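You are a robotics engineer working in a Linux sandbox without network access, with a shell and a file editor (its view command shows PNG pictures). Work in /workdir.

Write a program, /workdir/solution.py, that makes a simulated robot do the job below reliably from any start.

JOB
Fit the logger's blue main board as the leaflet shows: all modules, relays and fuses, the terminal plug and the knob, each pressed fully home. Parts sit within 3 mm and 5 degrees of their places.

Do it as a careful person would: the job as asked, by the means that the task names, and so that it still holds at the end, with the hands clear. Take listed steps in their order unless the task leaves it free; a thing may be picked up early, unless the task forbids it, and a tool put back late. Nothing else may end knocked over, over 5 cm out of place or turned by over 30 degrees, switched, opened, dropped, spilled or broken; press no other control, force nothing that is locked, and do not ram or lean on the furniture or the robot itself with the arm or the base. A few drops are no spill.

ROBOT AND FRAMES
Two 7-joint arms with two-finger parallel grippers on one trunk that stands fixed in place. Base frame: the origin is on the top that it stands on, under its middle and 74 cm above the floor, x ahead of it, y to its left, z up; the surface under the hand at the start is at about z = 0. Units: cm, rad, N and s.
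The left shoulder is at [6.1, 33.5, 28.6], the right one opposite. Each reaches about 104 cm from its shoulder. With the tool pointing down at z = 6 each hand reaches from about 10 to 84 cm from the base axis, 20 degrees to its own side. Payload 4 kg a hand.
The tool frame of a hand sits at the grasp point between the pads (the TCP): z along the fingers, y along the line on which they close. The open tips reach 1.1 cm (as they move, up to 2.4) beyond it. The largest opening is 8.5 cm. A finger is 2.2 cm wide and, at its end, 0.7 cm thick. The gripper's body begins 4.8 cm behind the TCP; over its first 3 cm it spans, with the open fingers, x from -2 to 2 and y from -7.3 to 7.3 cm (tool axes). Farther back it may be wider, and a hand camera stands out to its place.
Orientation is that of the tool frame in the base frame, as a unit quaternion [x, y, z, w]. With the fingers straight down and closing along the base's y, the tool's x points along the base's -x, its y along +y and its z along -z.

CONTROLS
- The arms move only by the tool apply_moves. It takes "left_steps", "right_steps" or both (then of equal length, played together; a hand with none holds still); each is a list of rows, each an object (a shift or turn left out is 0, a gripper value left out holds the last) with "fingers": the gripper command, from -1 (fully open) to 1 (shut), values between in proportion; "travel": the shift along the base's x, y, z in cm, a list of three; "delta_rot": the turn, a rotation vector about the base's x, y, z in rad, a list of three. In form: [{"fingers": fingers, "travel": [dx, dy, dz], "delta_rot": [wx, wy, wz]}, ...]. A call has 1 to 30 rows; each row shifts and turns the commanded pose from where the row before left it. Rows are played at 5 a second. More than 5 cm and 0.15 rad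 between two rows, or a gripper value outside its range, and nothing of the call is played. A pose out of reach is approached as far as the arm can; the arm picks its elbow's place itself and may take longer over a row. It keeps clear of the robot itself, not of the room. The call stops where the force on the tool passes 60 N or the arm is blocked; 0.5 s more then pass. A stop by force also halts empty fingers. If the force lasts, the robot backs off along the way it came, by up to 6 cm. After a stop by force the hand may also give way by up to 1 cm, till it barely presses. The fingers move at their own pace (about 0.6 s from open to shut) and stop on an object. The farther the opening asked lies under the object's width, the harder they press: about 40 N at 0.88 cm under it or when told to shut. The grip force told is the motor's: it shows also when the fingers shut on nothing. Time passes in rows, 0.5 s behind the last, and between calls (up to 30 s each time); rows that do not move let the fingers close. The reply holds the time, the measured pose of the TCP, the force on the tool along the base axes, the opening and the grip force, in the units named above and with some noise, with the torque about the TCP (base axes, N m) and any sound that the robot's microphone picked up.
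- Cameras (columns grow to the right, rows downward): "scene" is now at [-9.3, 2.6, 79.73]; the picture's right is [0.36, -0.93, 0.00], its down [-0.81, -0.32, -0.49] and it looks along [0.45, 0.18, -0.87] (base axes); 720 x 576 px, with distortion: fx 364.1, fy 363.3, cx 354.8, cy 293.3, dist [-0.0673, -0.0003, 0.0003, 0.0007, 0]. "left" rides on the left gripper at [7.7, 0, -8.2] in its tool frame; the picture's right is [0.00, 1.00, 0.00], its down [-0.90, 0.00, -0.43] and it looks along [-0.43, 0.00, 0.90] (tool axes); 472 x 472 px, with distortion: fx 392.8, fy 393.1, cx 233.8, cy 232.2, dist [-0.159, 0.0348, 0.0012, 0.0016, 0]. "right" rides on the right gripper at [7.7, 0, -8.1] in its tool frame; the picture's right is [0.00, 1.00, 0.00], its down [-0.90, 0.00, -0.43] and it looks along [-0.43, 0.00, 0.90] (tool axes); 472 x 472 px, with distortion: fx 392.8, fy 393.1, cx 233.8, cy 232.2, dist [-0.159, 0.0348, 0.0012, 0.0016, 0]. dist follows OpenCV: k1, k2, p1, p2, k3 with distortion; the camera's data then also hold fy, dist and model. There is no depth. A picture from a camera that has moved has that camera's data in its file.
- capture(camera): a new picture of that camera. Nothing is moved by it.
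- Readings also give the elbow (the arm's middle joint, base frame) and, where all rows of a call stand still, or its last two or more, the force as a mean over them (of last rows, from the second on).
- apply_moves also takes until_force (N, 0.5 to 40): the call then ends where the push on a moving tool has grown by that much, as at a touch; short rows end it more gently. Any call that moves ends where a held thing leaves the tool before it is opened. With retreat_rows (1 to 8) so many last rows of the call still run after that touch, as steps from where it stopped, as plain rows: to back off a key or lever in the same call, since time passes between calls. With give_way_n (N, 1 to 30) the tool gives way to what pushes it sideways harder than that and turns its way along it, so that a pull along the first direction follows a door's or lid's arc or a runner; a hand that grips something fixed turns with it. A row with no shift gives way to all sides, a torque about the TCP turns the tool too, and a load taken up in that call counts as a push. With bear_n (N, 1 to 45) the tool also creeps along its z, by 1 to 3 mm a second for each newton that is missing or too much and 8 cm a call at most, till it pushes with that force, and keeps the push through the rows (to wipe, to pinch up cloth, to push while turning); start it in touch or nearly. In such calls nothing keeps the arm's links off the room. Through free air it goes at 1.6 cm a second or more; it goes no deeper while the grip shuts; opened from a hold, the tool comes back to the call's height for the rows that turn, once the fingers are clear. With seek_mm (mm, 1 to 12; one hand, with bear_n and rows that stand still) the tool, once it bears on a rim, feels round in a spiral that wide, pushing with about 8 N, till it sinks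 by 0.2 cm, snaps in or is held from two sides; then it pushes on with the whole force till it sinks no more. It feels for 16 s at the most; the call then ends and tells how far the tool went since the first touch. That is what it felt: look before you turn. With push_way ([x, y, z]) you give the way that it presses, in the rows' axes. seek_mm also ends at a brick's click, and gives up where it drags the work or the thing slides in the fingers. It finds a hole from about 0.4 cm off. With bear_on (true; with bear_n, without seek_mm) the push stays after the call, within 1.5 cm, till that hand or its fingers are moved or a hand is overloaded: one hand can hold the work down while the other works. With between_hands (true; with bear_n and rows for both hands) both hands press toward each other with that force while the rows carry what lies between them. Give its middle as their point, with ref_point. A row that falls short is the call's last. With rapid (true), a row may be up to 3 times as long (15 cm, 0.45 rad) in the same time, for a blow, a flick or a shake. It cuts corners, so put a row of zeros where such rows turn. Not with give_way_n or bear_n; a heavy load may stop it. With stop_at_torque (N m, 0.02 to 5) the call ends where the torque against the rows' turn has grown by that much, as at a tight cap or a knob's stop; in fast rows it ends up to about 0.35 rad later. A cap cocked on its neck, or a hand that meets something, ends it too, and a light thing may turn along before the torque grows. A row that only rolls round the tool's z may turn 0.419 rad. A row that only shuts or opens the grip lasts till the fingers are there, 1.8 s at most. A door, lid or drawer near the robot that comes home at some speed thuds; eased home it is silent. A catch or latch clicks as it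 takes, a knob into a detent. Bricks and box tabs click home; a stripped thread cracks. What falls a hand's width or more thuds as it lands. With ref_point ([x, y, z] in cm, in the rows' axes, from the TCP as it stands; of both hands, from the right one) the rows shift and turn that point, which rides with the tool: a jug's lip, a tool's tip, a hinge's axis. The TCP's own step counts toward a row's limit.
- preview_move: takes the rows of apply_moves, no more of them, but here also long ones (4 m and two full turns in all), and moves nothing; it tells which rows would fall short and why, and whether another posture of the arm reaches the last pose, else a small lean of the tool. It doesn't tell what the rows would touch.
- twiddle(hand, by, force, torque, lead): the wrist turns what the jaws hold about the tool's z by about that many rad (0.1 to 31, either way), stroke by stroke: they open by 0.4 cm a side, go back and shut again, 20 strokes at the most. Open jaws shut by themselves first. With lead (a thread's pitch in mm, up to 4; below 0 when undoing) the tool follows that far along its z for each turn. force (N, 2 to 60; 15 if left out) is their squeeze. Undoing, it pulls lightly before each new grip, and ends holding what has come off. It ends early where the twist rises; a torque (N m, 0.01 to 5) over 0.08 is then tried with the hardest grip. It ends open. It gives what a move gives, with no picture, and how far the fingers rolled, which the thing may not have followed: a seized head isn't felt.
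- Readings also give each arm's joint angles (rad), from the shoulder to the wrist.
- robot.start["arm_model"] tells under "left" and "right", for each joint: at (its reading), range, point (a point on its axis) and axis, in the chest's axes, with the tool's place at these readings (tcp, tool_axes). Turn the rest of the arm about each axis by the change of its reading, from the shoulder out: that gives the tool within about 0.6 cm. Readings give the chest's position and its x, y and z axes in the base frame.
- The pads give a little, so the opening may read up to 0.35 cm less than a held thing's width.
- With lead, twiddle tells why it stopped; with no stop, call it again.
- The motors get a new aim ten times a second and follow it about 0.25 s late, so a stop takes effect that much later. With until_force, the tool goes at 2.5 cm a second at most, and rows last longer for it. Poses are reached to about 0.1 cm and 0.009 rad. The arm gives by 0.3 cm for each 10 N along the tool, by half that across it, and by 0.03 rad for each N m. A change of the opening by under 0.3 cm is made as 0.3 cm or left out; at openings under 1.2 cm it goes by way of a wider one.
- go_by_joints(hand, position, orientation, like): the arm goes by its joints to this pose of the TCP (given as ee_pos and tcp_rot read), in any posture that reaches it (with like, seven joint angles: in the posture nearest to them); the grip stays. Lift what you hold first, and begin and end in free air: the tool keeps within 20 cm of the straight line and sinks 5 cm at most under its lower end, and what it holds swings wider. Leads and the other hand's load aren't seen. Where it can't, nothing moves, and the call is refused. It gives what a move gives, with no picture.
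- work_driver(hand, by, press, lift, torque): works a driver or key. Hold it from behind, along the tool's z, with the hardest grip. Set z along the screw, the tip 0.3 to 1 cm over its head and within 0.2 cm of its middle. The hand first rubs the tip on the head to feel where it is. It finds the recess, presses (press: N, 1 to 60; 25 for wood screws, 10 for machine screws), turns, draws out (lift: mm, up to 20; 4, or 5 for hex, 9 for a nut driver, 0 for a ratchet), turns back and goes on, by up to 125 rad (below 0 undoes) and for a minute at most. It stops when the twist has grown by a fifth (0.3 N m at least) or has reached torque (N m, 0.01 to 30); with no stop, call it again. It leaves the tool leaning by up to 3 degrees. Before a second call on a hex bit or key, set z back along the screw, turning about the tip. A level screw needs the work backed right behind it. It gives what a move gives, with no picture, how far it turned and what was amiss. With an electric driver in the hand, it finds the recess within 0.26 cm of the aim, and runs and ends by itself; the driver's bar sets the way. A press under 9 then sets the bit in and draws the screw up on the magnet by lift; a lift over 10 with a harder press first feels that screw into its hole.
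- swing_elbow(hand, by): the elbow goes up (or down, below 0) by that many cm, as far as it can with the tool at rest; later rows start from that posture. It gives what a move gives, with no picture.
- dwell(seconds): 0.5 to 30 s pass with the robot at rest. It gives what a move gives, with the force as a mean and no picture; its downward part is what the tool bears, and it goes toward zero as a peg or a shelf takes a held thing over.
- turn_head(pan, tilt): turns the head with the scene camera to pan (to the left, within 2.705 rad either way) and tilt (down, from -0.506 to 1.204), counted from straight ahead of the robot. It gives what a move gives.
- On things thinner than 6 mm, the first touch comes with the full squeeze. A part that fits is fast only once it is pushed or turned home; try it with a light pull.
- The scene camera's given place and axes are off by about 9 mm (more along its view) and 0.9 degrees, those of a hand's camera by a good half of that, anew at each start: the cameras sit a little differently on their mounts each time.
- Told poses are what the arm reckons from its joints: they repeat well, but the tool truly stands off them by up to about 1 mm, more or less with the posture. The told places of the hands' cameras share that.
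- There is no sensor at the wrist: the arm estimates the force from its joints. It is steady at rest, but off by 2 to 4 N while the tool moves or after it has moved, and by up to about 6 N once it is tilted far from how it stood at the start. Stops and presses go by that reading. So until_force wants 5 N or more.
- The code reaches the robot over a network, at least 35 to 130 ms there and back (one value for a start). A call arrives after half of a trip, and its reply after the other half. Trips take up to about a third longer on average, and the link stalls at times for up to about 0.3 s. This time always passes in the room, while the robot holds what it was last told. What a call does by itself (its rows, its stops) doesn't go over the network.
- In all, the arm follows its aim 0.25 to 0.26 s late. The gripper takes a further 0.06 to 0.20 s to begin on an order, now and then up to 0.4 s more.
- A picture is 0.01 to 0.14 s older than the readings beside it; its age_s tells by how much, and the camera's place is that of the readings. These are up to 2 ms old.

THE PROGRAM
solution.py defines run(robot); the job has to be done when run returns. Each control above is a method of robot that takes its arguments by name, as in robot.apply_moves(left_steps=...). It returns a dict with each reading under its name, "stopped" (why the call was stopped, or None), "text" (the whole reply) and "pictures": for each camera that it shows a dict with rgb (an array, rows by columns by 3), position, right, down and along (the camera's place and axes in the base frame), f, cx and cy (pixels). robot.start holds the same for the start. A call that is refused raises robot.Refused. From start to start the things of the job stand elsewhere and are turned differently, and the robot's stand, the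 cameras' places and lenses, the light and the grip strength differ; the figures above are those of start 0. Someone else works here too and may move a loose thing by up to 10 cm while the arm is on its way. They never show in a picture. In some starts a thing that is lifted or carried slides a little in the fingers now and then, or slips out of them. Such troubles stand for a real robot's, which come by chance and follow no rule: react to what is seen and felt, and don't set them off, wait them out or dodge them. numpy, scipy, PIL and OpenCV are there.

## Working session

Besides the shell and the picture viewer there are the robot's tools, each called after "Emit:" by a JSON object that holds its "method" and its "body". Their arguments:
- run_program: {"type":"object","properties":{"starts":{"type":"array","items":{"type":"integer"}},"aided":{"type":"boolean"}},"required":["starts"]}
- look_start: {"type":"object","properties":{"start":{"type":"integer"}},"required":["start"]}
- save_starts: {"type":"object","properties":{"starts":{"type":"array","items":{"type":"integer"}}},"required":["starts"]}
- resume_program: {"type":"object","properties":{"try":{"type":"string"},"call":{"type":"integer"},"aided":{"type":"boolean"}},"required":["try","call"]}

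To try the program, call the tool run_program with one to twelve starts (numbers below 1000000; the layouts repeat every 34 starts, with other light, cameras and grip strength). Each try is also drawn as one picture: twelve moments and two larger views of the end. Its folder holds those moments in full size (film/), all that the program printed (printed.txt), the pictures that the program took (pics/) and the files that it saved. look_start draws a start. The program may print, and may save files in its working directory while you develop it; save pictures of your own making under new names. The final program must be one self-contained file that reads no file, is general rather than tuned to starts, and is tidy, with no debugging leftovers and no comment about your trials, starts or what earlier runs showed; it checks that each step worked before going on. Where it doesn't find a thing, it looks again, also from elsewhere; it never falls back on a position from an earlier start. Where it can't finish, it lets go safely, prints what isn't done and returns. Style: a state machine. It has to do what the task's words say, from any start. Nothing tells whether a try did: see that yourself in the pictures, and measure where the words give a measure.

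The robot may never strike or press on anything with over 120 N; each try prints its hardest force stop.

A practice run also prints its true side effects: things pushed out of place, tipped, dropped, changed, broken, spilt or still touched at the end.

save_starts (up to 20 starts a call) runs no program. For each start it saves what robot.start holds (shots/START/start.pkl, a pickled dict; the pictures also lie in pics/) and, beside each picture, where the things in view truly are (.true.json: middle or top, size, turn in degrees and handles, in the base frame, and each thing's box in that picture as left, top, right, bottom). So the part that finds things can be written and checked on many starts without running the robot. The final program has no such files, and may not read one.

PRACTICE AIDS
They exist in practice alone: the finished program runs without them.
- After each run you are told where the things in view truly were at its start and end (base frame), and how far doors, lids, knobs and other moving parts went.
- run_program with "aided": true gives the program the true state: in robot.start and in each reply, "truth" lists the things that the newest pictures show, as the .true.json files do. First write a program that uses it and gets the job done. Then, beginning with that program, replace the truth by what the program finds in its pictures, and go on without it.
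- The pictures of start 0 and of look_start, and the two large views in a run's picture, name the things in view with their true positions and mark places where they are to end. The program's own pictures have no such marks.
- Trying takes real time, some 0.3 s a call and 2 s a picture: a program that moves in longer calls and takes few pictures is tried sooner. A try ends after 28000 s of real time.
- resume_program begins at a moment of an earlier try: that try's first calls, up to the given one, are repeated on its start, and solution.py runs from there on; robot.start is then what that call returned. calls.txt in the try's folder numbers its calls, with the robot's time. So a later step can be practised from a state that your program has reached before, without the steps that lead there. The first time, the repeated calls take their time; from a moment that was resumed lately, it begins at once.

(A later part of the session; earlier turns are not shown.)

```bash
cd /workdir && cut -c1-190 runs/013_start4/printed.txt | head -260
```

```text
[survey] step None #0 pic 0 t 0 real 0 (robot 0)
   board ('(28.94 1.71 -0.00 y-84.6 t0.0)', 'g799.7 q0.80 s0.58 n998 sc0.69', ' TRUE d[-0.76 -0.09  0.05] y-85 t0')
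   leaflet (52.50 2.00 0.00 y-83.3 t0.0)
   board ('(28.93 1.78 -0.00 y-84.8 t0.0)', 'g806.6 q0.81 s0.57 n992 sc0.69', ' TRUE d[-0.77 -0.02  0.05] y-85 t0')
   leaflet (52.50 2.00 0.00 y-83.5 t0.0)
[calibrate] step None #18 pic 18 t 35 real 19 (robot 11)
   calib sup 0.81 [ 0.06  0.24 -1.34 -0.51  0.21  0.05] (30.35 1.65 -0.00 y-84.1 t0.0)
   calib sup 0.66 [ 0.02 -0.34 -1.72 -0.4  -0.34  1.01] (29.60 1.91 -0.00 y-85.3 t0.0)
   calib sup 0.65 [-0.06 -0.35 -1.7  -0.39 -0.1   0.81] (29.59 1.89 0.01 y-85.0 t0.0)
   calib sup 0.85 [-0.01 -0.33 -1.71 -0.39 -0.07  0.76] (29.65 1.86 0.01 y-84.9 t0.0)
   calib sup 0.88 [ 0.01  0.02 -0.31 -0.4  -0.26 -0.08] (29.95 2.22 -0.00 y-84.5 t0.0)
   calib sup 0.88 [-0.23  0.34 -0.19 -0.46 -0.35  0.2 ] (29.67 1.84 -0.00 y-84.8 t0.0)
   calib sup 0.89 [-0.27  0.33 -0.2  -0.46 -0.29  0.08] (29.68 1.86 0.00 y-84.7 t0.0)
   calib sup 0.91 [-0.24  0.35 -0.23 -0.47 -0.38  0.29] (29.69 1.83 0.01 y-84.9 t0.0)
   calib sup 0.69 [ 0.18 -0.88 -1.34 -0.1  -0.16  0.18] (29.69 1.83 0.01 y-84.9 t0.0)
[take_stock] step None #57 pic 57 t 127 real 60 (robot 39)
   + stand (27.44 36.49 -0.00 y-90.1 t0.0) TRUE d[-0.06 -0.01  0.  ] y-90 t0 pic 60
   + display (35.38 26.04 -0.00 y10.2 t0.0) TRUE d[-0.12  0.04  0.03] y10 t0 pic 60
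   + controller (38.85 47.69 -0.00 y-140.6 t0.0) TRUE d[-0.05 -0.11 -0.03] y-141 t0 pic 60
   + driver (37.77 -35.99 -0.00 y-69.2 t0.0) TRUE d[-0.23  0.21 -0.06] y-69 t0 pic 63
   + relay (32.69 -28.32 1.08 y11.6 t90.0) TRUE d[-0.2   0.17 -0.02] y-168 t90 pic 63
   + shunt (24.97 -19.13 0.00 y108.7 t0.0) TRUE d[-0.13  0.17 -0.02] y109 t0 pic 63
   + plug (39.48 -16.74 0.74 y121.9 t90.0) TRUE d[-0.19  0.06 -0.07] y-58 t90 pic 63
   + knob (32.21 -18.90 0.00 y111.0 t0.0) TRUE d[-0.19  0.1  -0.06] y-103 t0 pic 63
   + relay (8.79 -18.99 1.08 y-140.3 t90.0) TRUE d[-0.15  0.2  -0.02] y-140 t90 pic 65
   + red fuse (25.41 20.38 0.19 y-80.6 t88.4) TRUE d[-0.03  0.12  0.01] y-80 t88 pic 71
[next_step] step None #89 pic 89 t 209 real 101 (robot 63)
[find] step 0 #89 pic 89 t 209 real 101 (robot 63)
[inspect] step 0 #89 pic 89 t 209 real 101 (robot 63)
   measure display (35.47 26.15 0.01 y-169.8 t0.9) g90.1 q0.60 s0.71 n862 sc0.66 lead 2.81 TRUE d[-0.03  0.14  0.04] y10 t0 pic 96
   settle table (35.47 26.13 0.01 y-169.7 t0.0)  TRUE d[-0.03  0.13  0.04] y10 t0
[plan] step 0 #96 pic 96 t 221 real 109 (robot 67)
   board ('(29.69 1.83 0.00 y-84.9 t0.0)', 'g859.8 q0.86 s0.69 n1207 sc0.78', ' TRUE d[-0.01  0.03  0.05] y-85 t0')
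   plan left w2.36 5l>5l board (32.93 8.34 2.01 y-84.9 t0.0) cost 1.6
[pick] step 0 #97 pic 97 t 221 real 113 (robot 68)
   confirm True (35.41 26.07 0.01 y-169.7 t0.0)  TRUE d[-0.09  0.07  0.04] y10 t0 pic 101
     #105 shut w 2.41 F [0.7, -1.8, 0.2]
   held [-0.02 -0.11  0.07 -0.26 -0.21  0.  ] sup 0.78 n 246 pic 107
[carry] step 0 #107 pic 107 t 242 real 121 (robot 74)
[insert] step 0 #109 pic 107 t 249 real 124 (robot 76)
   held [ 0.04  0.1   0.03  0.23 -0.5   0.04] sup 0.80 n 248 pic 110
   follow_board [-0.04  0.03  0.01 -0.05 -0.04  0.1 ] sup 0.69
     #111 rel [-0.02  0.01  1.56 -0.14 -0.28  0.22] F [0.4, -0.9, 0.3] w 2.41 {'until_force': 10}
   held [ 0.02  0.03  0.01  0.19  0.4  -0.04] sup 0.80 n 251 pic 112
   follow_board [-0.    0.01  0.02 -0.08  0.18 -0.02] sup 0.57
     #113 rel [-0.06  0.    1.3  -0.38  0.28  0.18] F [0.4, -2.7, 0.1] w 2.41 {'until_force': 10}
     #114 rel [ 0.06  0.05  1.08  0.1  -0.39 -0.37] F [-0.6, -1.9, 1.1] w 2.41 {'until_force': 10}
     #115 rel [ 0.02 -0.06  0.98  0.1   0.09  0.12] F [1.1, -1.1, -0.4] w 2.41 {'until_force': 10}
     #116 apply_moves STOP stopped in row 16 (left hand): the force on the tool changed by as much as was asked; the commanded pose now lies on the row's line, as far along as the tool got
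     #116 rel [0.03 0.04 0.67 0.19 0.17 0.12] F [0.9, -0.8, -0.3] w 2.41 {'until_force': np.float64(19.957945873003972)}
     #117 rel [-0.01 -0.05  1.59  0.1   0.09  0.12] F [-1.1, -2.4, -2.7] w 2.41 {'until_force': 10}
   held [-0.02 -0.01 -0.    0.64  0.77 -0.04] sup 0.76 n 237 pic 118
   follow_board [ 0.01 -0.03  0.01 -0.02 -0.05 -0.02] sup 0.59
     #119 rel [-0.02 -0.03  1.34 -0.07 -0.02  0.14] F [-1.0, -2.5, -1.5] w 2.41 {'until_force': 10}
     #120 rel [-0.   -0.03  1.11 -0.13 -0.1  -0.35] F [-1.0, -2.1, 0.2] w 2.41 {'until_force': 10}
     #121 rel [-0.01 -0.02  0.88 -0.07 -0.02  0.14] F [-1.3, -0.8, -1.1] w 2.41 {'until_force': 10}
     #122 apply_moves STOP stopped in row 15 (left hand): the force on the tool changed by as much as was asked; the commanded pose now lies on the row's line, as far along as the tool got
     #122 rel [ 0.03  0.02  0.66 -0.37  0.31  0.13] F [0.5, -0.5, -0.6] w 2.41 {'until_force': np.float64(19.957945873003972)}
     #123 apply_moves STOP stopped in row 3 (left hand): it sank and bears again, or is held from two sides; the commanded pose is now the measured one
     #123 rel [ 0.07 -0.73 -0.16  0.29  0.13 -0.41] F [0.5, 0.2, -1.4] w 2.41 {'bear_n': np.float64(19.957945873003972), 'seek_mm': 3, 'push_way': [0.0, 0.0, -1.0]}
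[press] step 0 #125 pic 118 t 277 real 139 (robot 91)
     #126 shut w 0.00 F [-0.6, -0.3, -3.0]
     #127 shut w 0.00 F [-0.9, -1.5, -2.9]
     #131 apply_moves STOP stopped in row 28 (left hand): the force on the tool changed by as much as was asked; the commanded pose now lies on the row's line, as far along as the tool got
[verify] step 0 #132 pic 118 t 294 real 145 (robot 97)
   follow_board [-0.04  0.02  0.02  0.05  0.21  0.05] sup 0.70
   is_home 0 False [ 0.07 -0.1   0.16 -5.3  -2.78  2.02] sup 0.34 n 192 pic 134
  !! SETBACK in verify step 0 #134: the part is not home
[recover] step 0 #134 pic 134 t 296 real 147 (robot 99)
   board ('(29.69 1.83 -0.00 y-84.9 t0.0)', 'g802.0 q0.80 s0.68 n1116 sc0.74', ' TRUE d[-0.01  0.03  0.05] y-85 t0')
[find] step 0 #136 pic 136 t 297 real 150 (robot 100)
[inspect] step 0 #136 pic 136 t 297 real 150 (robot 100)
   measure display (32.22 8.33 2.05 y94.6 t1.4) g104.9 q0.66 s0.53 n691 sc0.60 lead 0.92 TRUE d[-0.    0.13 -0.02] y95 t0 pic 142
   settle propped (32.22 8.33 2.05 y94.6 t1.4)  TRUE d[-0.    0.13 -0.02] y95 t0
[plan] step 0 #142 pic 142 t 307 real 156 (robot 103)
   board ('(29.70 1.83 -0.00 y-85.1 t0.0)', 'g421.7 q-1.00 s0.76 n640 sc-0.75', ' TRUE d[0.   0.03 0.05] y-85 t0')
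   plan left w2.36 1>0 board (32.85 8.39 2.04 y-84.8 t0.3) cost 1.5
[pick] step 0 #143 pic 143 t 307 real 160 (robot 104)
   confirm True (32.15 8.29 2.03 y94.7 t0.8)  TRUE d[-0.06  0.09 -0.04] y95 t0 pic 147
     #151 shut w 2.41 F [-0.2, -1.6, -0.2]
   held [ 0.05  0.    0.07  0.11 -2.71 -0.36] sup 0.70 n 203 pic 153
[carry] step 0 #153 pic 153 t 325 real 165 (robot 109)
[insert] step 0 #157 pic 153 t 337 real 171 (robot 114)
   held [ 0.07  0.    0.06  0.91 -0.54  0.21] sup 0.71 n 211 pic 158
   follow_board [ 0.03  0.01 -0.04  0.03 -0.27 -0.04] sup 0.71
     #159 rel [-0.03  0.05  1.55 -0.16  0.33  0.06] F [1.2, -0.9, -1.7] w 2.41 {'until_force': 10}
   held [ 0.   -0.03  0.04  0.47  1.01  0.19] sup 0.79 n 237 pic 160
   follow_board [ 0.   -0.03  0.   -0.   -0.05  0.  ] sup 0.63
     #161 rel [ 0.06  0.01  1.37  0.05 -0.14 -0.05] F [1.5, 0.1, -0.9] w 2.41 {'until_force': 10}
     #162 rel [-0.01 -0.03  1.1  -0.03 -0.05 -0.12] F [1.6, -0.3, -0.1] w 2.41 {'until_force': 10}
     #163 rel [-0.04  0.03  0.93 -0.03 -0.05 -0.12] F [1.1, 0.2, -1.1] w 2.41 {'until_force': 10}
     #164 apply_moves STOP stopped in row 21 (left hand): the force on the tool changed by as much as was asked; the commanded pose now lies on the row's line, as far along as the tool got
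     #164 heard snap
     #164 rel [ 0.01 -0.01  0.1   0.27 -0.55 -0.13] F [-0.7, -0.7, 1.6] w 2.41 {'until_force': np.float64(19.999784087660412)}
[verify] step 0 #166 pic 160 t 350 real 177 (robot 120)
   follow_board [-0.01 -0.06  0.05 -0.08  0.13 -0.04] sup 0.61
   is_home 0 True [-0.01  0.01 -0.04  0.31  1.26 -0.05] sup 0.91 n 534 pic 169
[next_step] step 0 #169 pic 169 t 355 real 179 (robot 122)
[find] step 1 #169 pic 169 t 355 real 179 (robot 122)
[inspect] step 1 #169 pic 169 t 355 real 179 (robot 122)
   measure controller (38.87 47.80 -0.05 y-140.7 t0.1) g71.8 q0.64 s0.72 n721 sc0.68 lead 23.65 TRUE d[-0.03 -0.   -0.07] y-141 t0 pic 175
   settle table (38.87 47.80 -0.02 y-140.7 t0.0)  TRUE d[-0.03 -0.   -0.05] y-141 t0
[plan] step 1 #175 pic 175 t 365 real 186 (robot 125)
   board ('(29.70 1.82 -0.00 y-85.0 t0.0)', 'g807.9 q0.81 s0.67 n1165 sc0.74', ' TRUE d[-0.    0.02  0.05] y-85 t0')
   plan left w1.70 0>0 board (27.66 8.24 2.06 y-84.9 t0.2) cost 1.7
[pick] step 1 #176 pic 176 t 365 real 190 (robot 127)
   confirm True (38.89 47.81 -0.02 y-140.5 t0.0)  TRUE d[-0.01  0.01 -0.05] y-141 t0 pic 180
     #184 shut w 1.68 F [1.4, -2.3, -0.3]
   held [-0.02 -0.06  0.04  0.05  0.14 -0.28] sup 0.66 n 134 pic 186
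[carry] step 1 #186 pic 186 t 384 real 195 (robot 131)
[insert] step 1 #189 pic 186 t 392 real 199 (robot 135)
   held [ 0.03  0.07  0.04  0.01 -0.54  0.2 ] sup 0.68 n 141 pic 190
   follow_board [-0.    0.09 -0.09  0.14 -0.15  0.  ] sup 0.83
     #191 rel [-0.12 -0.01  1.59  0.4  -0.32  0.39] F [-0.6, -0.4, -1.0] w 1.68 {'until_force': 10}
   held [-0.03  0.02 -0.01 -0.03  0.29  0.11] sup 0.69 n 140 pic 192
   follow_board [ 0.03  0.01  0.02  0.04 -0.13  0.05] sup 0.72
     #193 rel [ 0.1   0.05  1.28  0.07  0.19 -0.25] F [-0.4, 0.2, 0.5] w 1.68 {'until_force': 10}
     #194 rel [-0.09  0.02  1.07  0.07  0.19 -0.25] F [-0.2, -2.0, 1.7] w 1.68 {'until_force': 10}
     #195 rel [ 0.08  0.02  0.99  0.04 -0.45  0.32] F [-0.9, -1.5, 1.6] w 1.68 {'until_force': 10}
     #196 heard snap
     #196 rel [ 0.01  0.05 -0.04  0.06  0.03  0.32] F [-2.1, -0.9, 18.1] w 1.68 {'until_force': np.float64(19.99956807040453)}
     #197 rel [ 0.01  0.05 -0.04  0.06  0.03  0.23] F [-0.9, -2.4, 8.0] w 1.68 
     #198 rel [ 0.01  0.05 -0.04  0.06 -0.13  0.23] F [-0.4, -3.4, 2.5] w 1.68 
[verify] step 1 #200 pic 192 t 407 real 206 (robot 142)
   follow_board [-0.04 -0.02  0.08  0.04  0.12  0.01] sup 0.64
   is_home 1 True [-0.    0.01 -0.12  0.13  0.97 -0.63] sup 0.78 n 308 pic 203
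[next_step] step 1 #203 pic 203 t 412 real 208 (robot 144)
[find] step 2 #203 pic 203 t 412 real 208 (robot 144)
[inspect] step 2 #203 pic 203 t 412 real 208 (robot 144)
  !! SETBACK in inspect step 2 #210: no route to park an arm
[recover] step 2 #210 pic 206 t 426 real 214 (robot 149)
   board ('(29.71 1.82 -0.00 y-85.1 t0.0)', 'g770.9 q0.77 s0.63 n1101 sc0.70', ' TRUE d[0.01 0.02 0.05] y-85 t0')
[find] step 2 #211 pic 211 t 426 real 217 (robot 149)
[inspect] step 2 #211 pic 211 t 426 real 217 (robot 149)
   measure driver (37.85 -36.13 -0.13 y-69.6 t0.4) g49.0 q0.64 s0.62 n640 sc0.63 lead 9.27 TRUE d[-0.15  0.06 -0.19] y-69 t0 pic 221
   settle table (37.92 -36.16 -0.02 y-70.1 t0.0)  TRUE d[-0.08  0.04 -0.08] y-69 t0
[plan] step 2 #221 pic 221 t 451 real 233 (robot 158)
   board ('(29.71 1.82 -0.00 y-85.1 t0.0)', 'g769.0 q0.77 s0.63 n1099 sc0.70', ' TRUE d[0.01 0.02 0.05] y-85 t0')
   plan right w2.00 0>0 board (33.54 0.82 2.09 y-84.8 t0.1) cost 1.7
[pick] step 2 #222 pic 222 t 451 real 239 (robot 159)
   confirm True (37.91 -36.18 -0.02 y-69.3 t0.0)  TRUE d[-0.09  0.02 -0.08] y-69 t0 pic 226
     #230 shut w 2.00 F [0.6, 0.1, 1.6]
   held [ 0.    0.03  0.02 -0.09 -0.76  0.25] sup 0.54 n 151 pic 232
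[carry] step 2 #232 pic 232 t 476 real 244 (robot 164)
[insert] step 2 #234 pic 232 t 481 real 247 (robot 167)
   held [ 0.05  0.02 -0.01 -0.02  0.75  0.09] sup 0.54 n 153 pic 235
   follow_board [ 0.01 -0.04 -0.03  0.07 -0.03 -0.13] sup 0.74
     #236 rel [ 0.02  0.01  1.6   0.14 -0.21 -0.12] F [1.1, 0.7, -0.3] w 2.0 {'until_force': 10}
   held [-0.01 -0.03 -0.02 -0.08  0.26  0.03] sup 0.55 n 151 pic 237
   follow_board [ 0.04  0.01  0.01 -0.16  0.07 -0.05] sup 0.67
     #238 rel [ 0.   -0.03  1.33  0.14 -0.32 -0.1 ] F [1.0, -0.1, -0.2] w 2.0 {'until_force': 10}
     #239 rel [-0.02  0.02  1.1   0.25  0.24  0.31] F [1.1, -0.4, 0.5] w 2.0 {'until_force': 10}
     #240 rel [ 0.02 -0.03  0.93 -0.4   0.27 -0.17] F [1.9, 0.0, 0.3] w 2.0 {'until_force': 10}
     #241 heard snap
     #241 rel [ 0.01  0.01 -0.01 -0.24  0.1  -0.18] F [-1.3, -2.7, 15.1] w 2.0 {'until_force': np.float64(19.999759742924933)}
     #242 rel [ 0.01  0.   -0.01 -0.24  0.1  -0.18] F [0.3, -0.8, 6.7] w 2.0 
     #243 rel [ 0.01  0.   -0.01 -0.24  0.1  -0.18] F [1.1, 0.1, 2.5] w 2.0 
[verify] step 2 #245 pic 237 t 496 real 254 (robot 174)
   follow_board [-0.01  0.04  0.01  0.12 -0.01  0.03] sup 0.68
   is_home 2 True [-0.    0.01 -0.04 -0.18  0.35 -0.04] sup 0.80 n 577 pic 248
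[next_step] step 2 #248 pic 248 t 499 real 256 (robot 175)
[find] step 3 #248 pic 248 t 499 real 256 (robot 175)
[inspect] step 3 #248 pic 248 t 499 real 256 (robot 175)
   measure shunt (25.04 -19.19 -0.02 y108.7 t0.3) g38.5 q0.81 s0.68 n289 sc0.75 lead 5.90 TRUE d[-0.07  0.1  -0.05] y109 t0 pic 255
   settle table (25.04 -19.20 -0.01 y108.7 t0.0)  TRUE d[-0.06  0.1  -0.03] y109 t0
[plan] step 3 #255 pic 255 t 511 real 261 (robot 179)
   board ('(29.71 1.83 -0.00 y-85.1 t0.0)', 'g743.0 q0.74 s0.61 n1059 sc0.68', ' TRUE d[0.01 0.03 0.05] y-85 t0')
   plan left w2.20 0>0 board (28.33 0.96 2.07 y-85.0 t0.1) cost 2.2
[pick] step 3 #256 pic 256 t 511 real 266 (robot 180)
   confirm True (24.95 -19.18 -0.01 y108.3 t0.0)  TRUE d[-0.15  0.12 -0.03] y109 t0 pic 263
     #267 shut w 2.20 F [-0.8, -2.1, 0.7]
   held [-0.    0.03  0.02 -0.19 -0.62  0.29] sup 0.56 n 84 pic 269
[carry] step 3 #269 pic 269 t 537 real 274 (robot 187)
[insert] step 3 #272 pic 269 t 548 real 279 (robot 192)
   held [-0.01 -0.11  0.    0.14  0.01 -0.28] sup 0.71 n 96 pic 273
   follow_board [-0.04  0.04 -0.04 -0.06  0.2   0.08] sup 0.82
     #274 rel [-0.01 -0.07  1.56 -0.17  0.01 -0.07] F [-1.1, 1.5, -0.2] w 2.2 {'until_force': 10}
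   held [ 0.01 -0.02  0.02  0.11  0.24 -0.18] sup 0.85 n 112 pic 275
   follow_board [ 0.02 -0.    0.    0.01 -0.09  0.02] sup 0.75
     #276 rel [-0.01 -0.03  1.34 -0.02  0.11  0.08] F [-1.2, 1.0, -0.4] w 2.2 {'until_force': 10}
     #277 rel [ 0.   -0.01  1.08  0.55  0.09 -0.37] F [-0.5, 0.3, -0.3] w 2.2 {'until_force': 10}
     #278 rel [ 0.01 -0.02  0.96 -0.02  0.11  0.2 ] F [-0.2, -1.4, -0.5] w 2.2 {'until_force': 10}
     #279 apply_moves STOP stopped in row 15 (left hand): the force on the tool changed by as much as was asked; the commanded pose now lies on the row's line, as far along as the tool got
     #279 rel [ 0.05  0.07  0.68 -0.27 -0.22  0.2 ] F [-0.5, 1.0, 0.9] w 2.2 {'until_force': np.float64(19.99997600064798)}
     #280 rel [ 0.03 -0.05  1.55 -0.15 -0.22  0.2 ] F [-1.2, -1.6, -1.8] w 2.2 {'until_force': 10}
   held [-0.01  0.02  0.   -0.02  0.38  0.06] sup 0.83 n 112 pic 281
   follow_board [ 0.    0.01  0.01  0.   -0.01 -0.  ] sup 0.75
     #282 rel [-0.07 -0.06  1.31  0.13  0.33  0.03] F [0.2, -2.5, -0.2] w 2.2 {'until_force': 10}
     #283 rel [ 0.01  0.02  1.09  0.11 -0.12 -0.43] F [-0.4, -0.2, 1.9] w 2.2 {'until_force': 10}
     #284 rel [ 0.02  0.02  1.01  0.11 -0.13  0.14] F [-0.1, -0.2, 1.8] w 2.2 {'until_force': 10}
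     #285 heard snap
     #285 rel [ 0.03  0.06 -0.06 -0.1   0.34  0.03] F [-1.6, 2.8, 15.1] w 2.2 {'until_force': np.float64(19.99997600064798)}
     #286 rel [ 0.03  0.06 -0.06 -0.1   0.34  0.03] F [-0.7, 1.5, 8.4] w 2.2 
     #287 rel [ 0.03  0.06 -0.05 -0.1   0.34  0.03] F [-0.1, 0.5, 3.7] w 2.2 
[verify] step 3 #289 pic 281 t 569 real 292 (robot 204)
   follow_board [-0.04 -0.05  0.02 -0.06  0.12 -0.04] sup 0.69
   is_home 3 True [-0.   -0.01 -0.1  -0.54  0.66  0.1 ] sup 0.77 n 154 pic 291
[next_step] step 3 #291 pic 291 t 571 real 293 (robot 205)
[find] step 4 #291 pic 291 t 571 real 293 (robot 205)
[inspect] step 4 #291 pic 291 t 571 real 293 (robot 205)
   measure relay (32.83 -28.32 0.95 y-168.2 t89.0) g63.7 q0.91 s0.66 n294 sc0.78 lead 2.74 TRUE d[-0.07  0.18 -0.12] y-168 t90 pic 297
   settle table (32.81 -28.32 1.07 y-168.5 t90.0)  TRUE d[-0.07  0.17 -0.03] y-168 t90
[plan] step 4 #297 pic 297 t 582 real 298 (robot 209)
   board ('(29.71 1.84 -0.00 y-85.1 t0.0)', 'g737.0 q0.74 s0.58 n1004 sc0.66', ' TRUE d[0.01 0.04 0.05] y-85 t0')
   plan right w2.78 65h>25l board (34.43 -4.93 2.04 y-84.9 t0.2) cost 6.7
[pick] step 4 #298 pic 298 t 582 real 302 (robot 209)
   confirm True (32.80 -28.52 1.07 y-168.3 t90.0)  TRUE d[-0.09 -0.02 -0.03] y-168 t90 pic 308
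     #312 shut w 2.79 F [-0.7, -3.2, -0.1]
   held [ 0.02 -0.    0.01  0.02 -0.83 -0.02] sup 0.80 n 102 pic 314
[carry] step 4 #314 pic 314 t 616 real 313 (robot 219)
[insert] step 4 #317 pic 314 t 625 real 317 (robot 224)
   held [ 0.03 -0.02  0.   -0.09  0.04  0.07] sup 0.83 n 106 pic 318
   follow_board [ 0.07  0.    0.03  0.03 -0.01 -0.08] sup 0.67
     #319 rel [ 0.03 -0.05  1.63 -0.11  0.15 -0.04] F [0.9, -2.1, -1.0] w 2.79 {'until_force': 10}
   held [ 0.01 -0.04  0.    0.06 -0.01 -0.11] sup 0.79 n 101 pic 320
   follow_board [ 0.01  0.01  0.03  0.01  0.04 -0.  ] sup 0.63
     #321 rel [-0.01  0.01  1.32  0.01 -0.24  0.02] F [1.6, -1.7, -0.3] w 2.79 {'until_force': 10}
     #322 rel [-0.01 -0.03  1.08 -0.08  0.24  0.04] F [1.5, -2.4, 0.2] w 2.79 {'until_force': 10}
     #323 rel [ 0.01 -0.01  0.98 -0.1  -0.23  0.02] F [1.2, -2.9, 0.6] w 2.79 {'until_force': 10}
     #324 heard snap
     #324 rel [-0.02  0.03 -0.02 -0.56 -0.05  0.22] F [-1.7, -4.7, 18.2] w 2.79 {'until_force': np.float64(18.87689574586271)}
     #325 rel [-0.02  0.04 -0.02 -0.34 -0.09  0.11] F [-0.1, -2.9, 7.2] w 2.79 
     #326 rel [-0.01  0.05 -0.02 -0.1  -0.23  0.02] F [0.5, -2.2, 2.4] w 2.79 
[verify] step 4 #328 pic 320 t 640 real 326 (robot 232)
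   follow_board [-0.   -0.02 -0.04  0.    0.04  0.03] sup 0.60
   is_home 4 True [-0.01  0.03 -0.01  1.    0.02  0.2 ] sup 0.77 n 158 pic 330
[next_step] step 4 #330 pic 330 t 641 real 327 (robot 233)
[find] step 5 #330 pic 330 t 641 real 327 (robot 233)
[inspect] step 5 #330 pic 330 t 641 real 327 (robot 233)
   measure relay (8.99 -19.08 0.88 y-140.5 t90.0) g65.8 q0.83 s0.73 n367 sc0.78 lead 4.12 TRUE d[ 0.06  0.12 -0.22] y-140 t90 pic 342
   settle table (8.99 -19.07 1.08 y-139.9 t90.0)  TRUE d[ 0.05  0.11 -0.02] y-140 t90
[plan] step 5 #342 pic 342 t 668 real 337 (robot 241)
   board None
   plan left w2.78 0>0 table (23.94 -21.00 1.08 y-90.0 t90.0) cost 2.8
[pick] step 5 #343 pic 343 t 668 real 343 (robot 242)
   confirm True (8.75 -18.98 1.07 y-140.7 t90.0)  TRUE d[-0.18  0.22 -0.03] y-140 t90 pic 347
     #351 shut w 2.79 F [-0.3, -2.3, 0.5]
   held [-0.02 -0.01 -0.01  0.02 -1.86  0.02] sup 0.68 n 75 pic 353
[carry] step 5 #353 pic 353 t 687 real 349 (robot 247)
     #354 go_by_joints STOP stopped (left hand): the held thing left the tool; the commanded pose is now the measured one
  !! SETBACK in carry step 5 #354: stopped (left hand): the held thing left the tool; the commanded pose is now the measured one
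[recover] step 5 #354 pic 353 t 690 real 350 (robot 248)
   board ('(29.71 1.83 -0.00 y-85.0 t0.0)', 'g706.7 q0.66 s0.56 n977 sc0.61', ' TRUE d[0.01 0.03 0.05] y-85 t0')
[find] step 5 #356 pic 356 t 691 real 355 (robot 249)
   + blue fuse (7.02 6.74 0.19 y139.8 t88.4) TRUE d[-0.16  0.07  0.01] y140 t88 pic 358
[inspect] step 5 #361 pic 361 t 704 real 363 (robot 254)
   measure relay (16.91 -20.83 0.80 y-114.5 t90.7) g66.9 q0.89 s0.62 n282 sc0.75 lead 1.16 TRUE d[-0.05 -0.03 -0.33] y-114 t90 pic 367
   settle propped (16.91 -20.83 0.80 y-114.5 t90.7)  TRUE d[-0.05 -0.03 -0.33] y-114 t90
[plan] step 5 #367 pic 367 t 721 real 374 (robot 261)
   board ('(29.71 1.82 -0.00 y-85.1 t0.0)', 'g542.6 q0.56 s0.52 n800 sc0.54', ' TRUE d[0.01 0.02 0.05] y-85 t0')
   plan right w2.78 61h>30l board (30.12 -5.33 2.07 y-85.0 t0.3) cost 7.1
[pick] step 5 #368 pic 368 t 721 real 379 (robot 262)
   confirm True (17.04 -20.86 0.81 y-114.7 t90.8)  TRUE d[ 0.08 -0.05 -0.32] y-114 t90 pic 376
     #380 shut w 2.79 F [1.7, -1.9, -1.5]
   held [ 0.09  0.01  0.04 -0.12 -0.68  0.2 ] sup 0.90 n 82 pic 382
[carry] step 5 #382 pic 382 t 759 real 394 (robot 275)
[insert] step 5 #390 pic 382 t 780 real 408 (robot 287)
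   held [ 0.01 -0.04 -0.02  0.02  1.53 -0.02] sup 0.83 n 80 pic 391
   follow_board [ 0.02  0.03  0.07  0.1  -0.09 -0.06] sup 0.73
     #392 rel [ 0.05 -0.07  1.57  0.05 -0.34 -0.08] F [0.2, -1.5, 0.5] w 2.79 {'until_force': 10}
```

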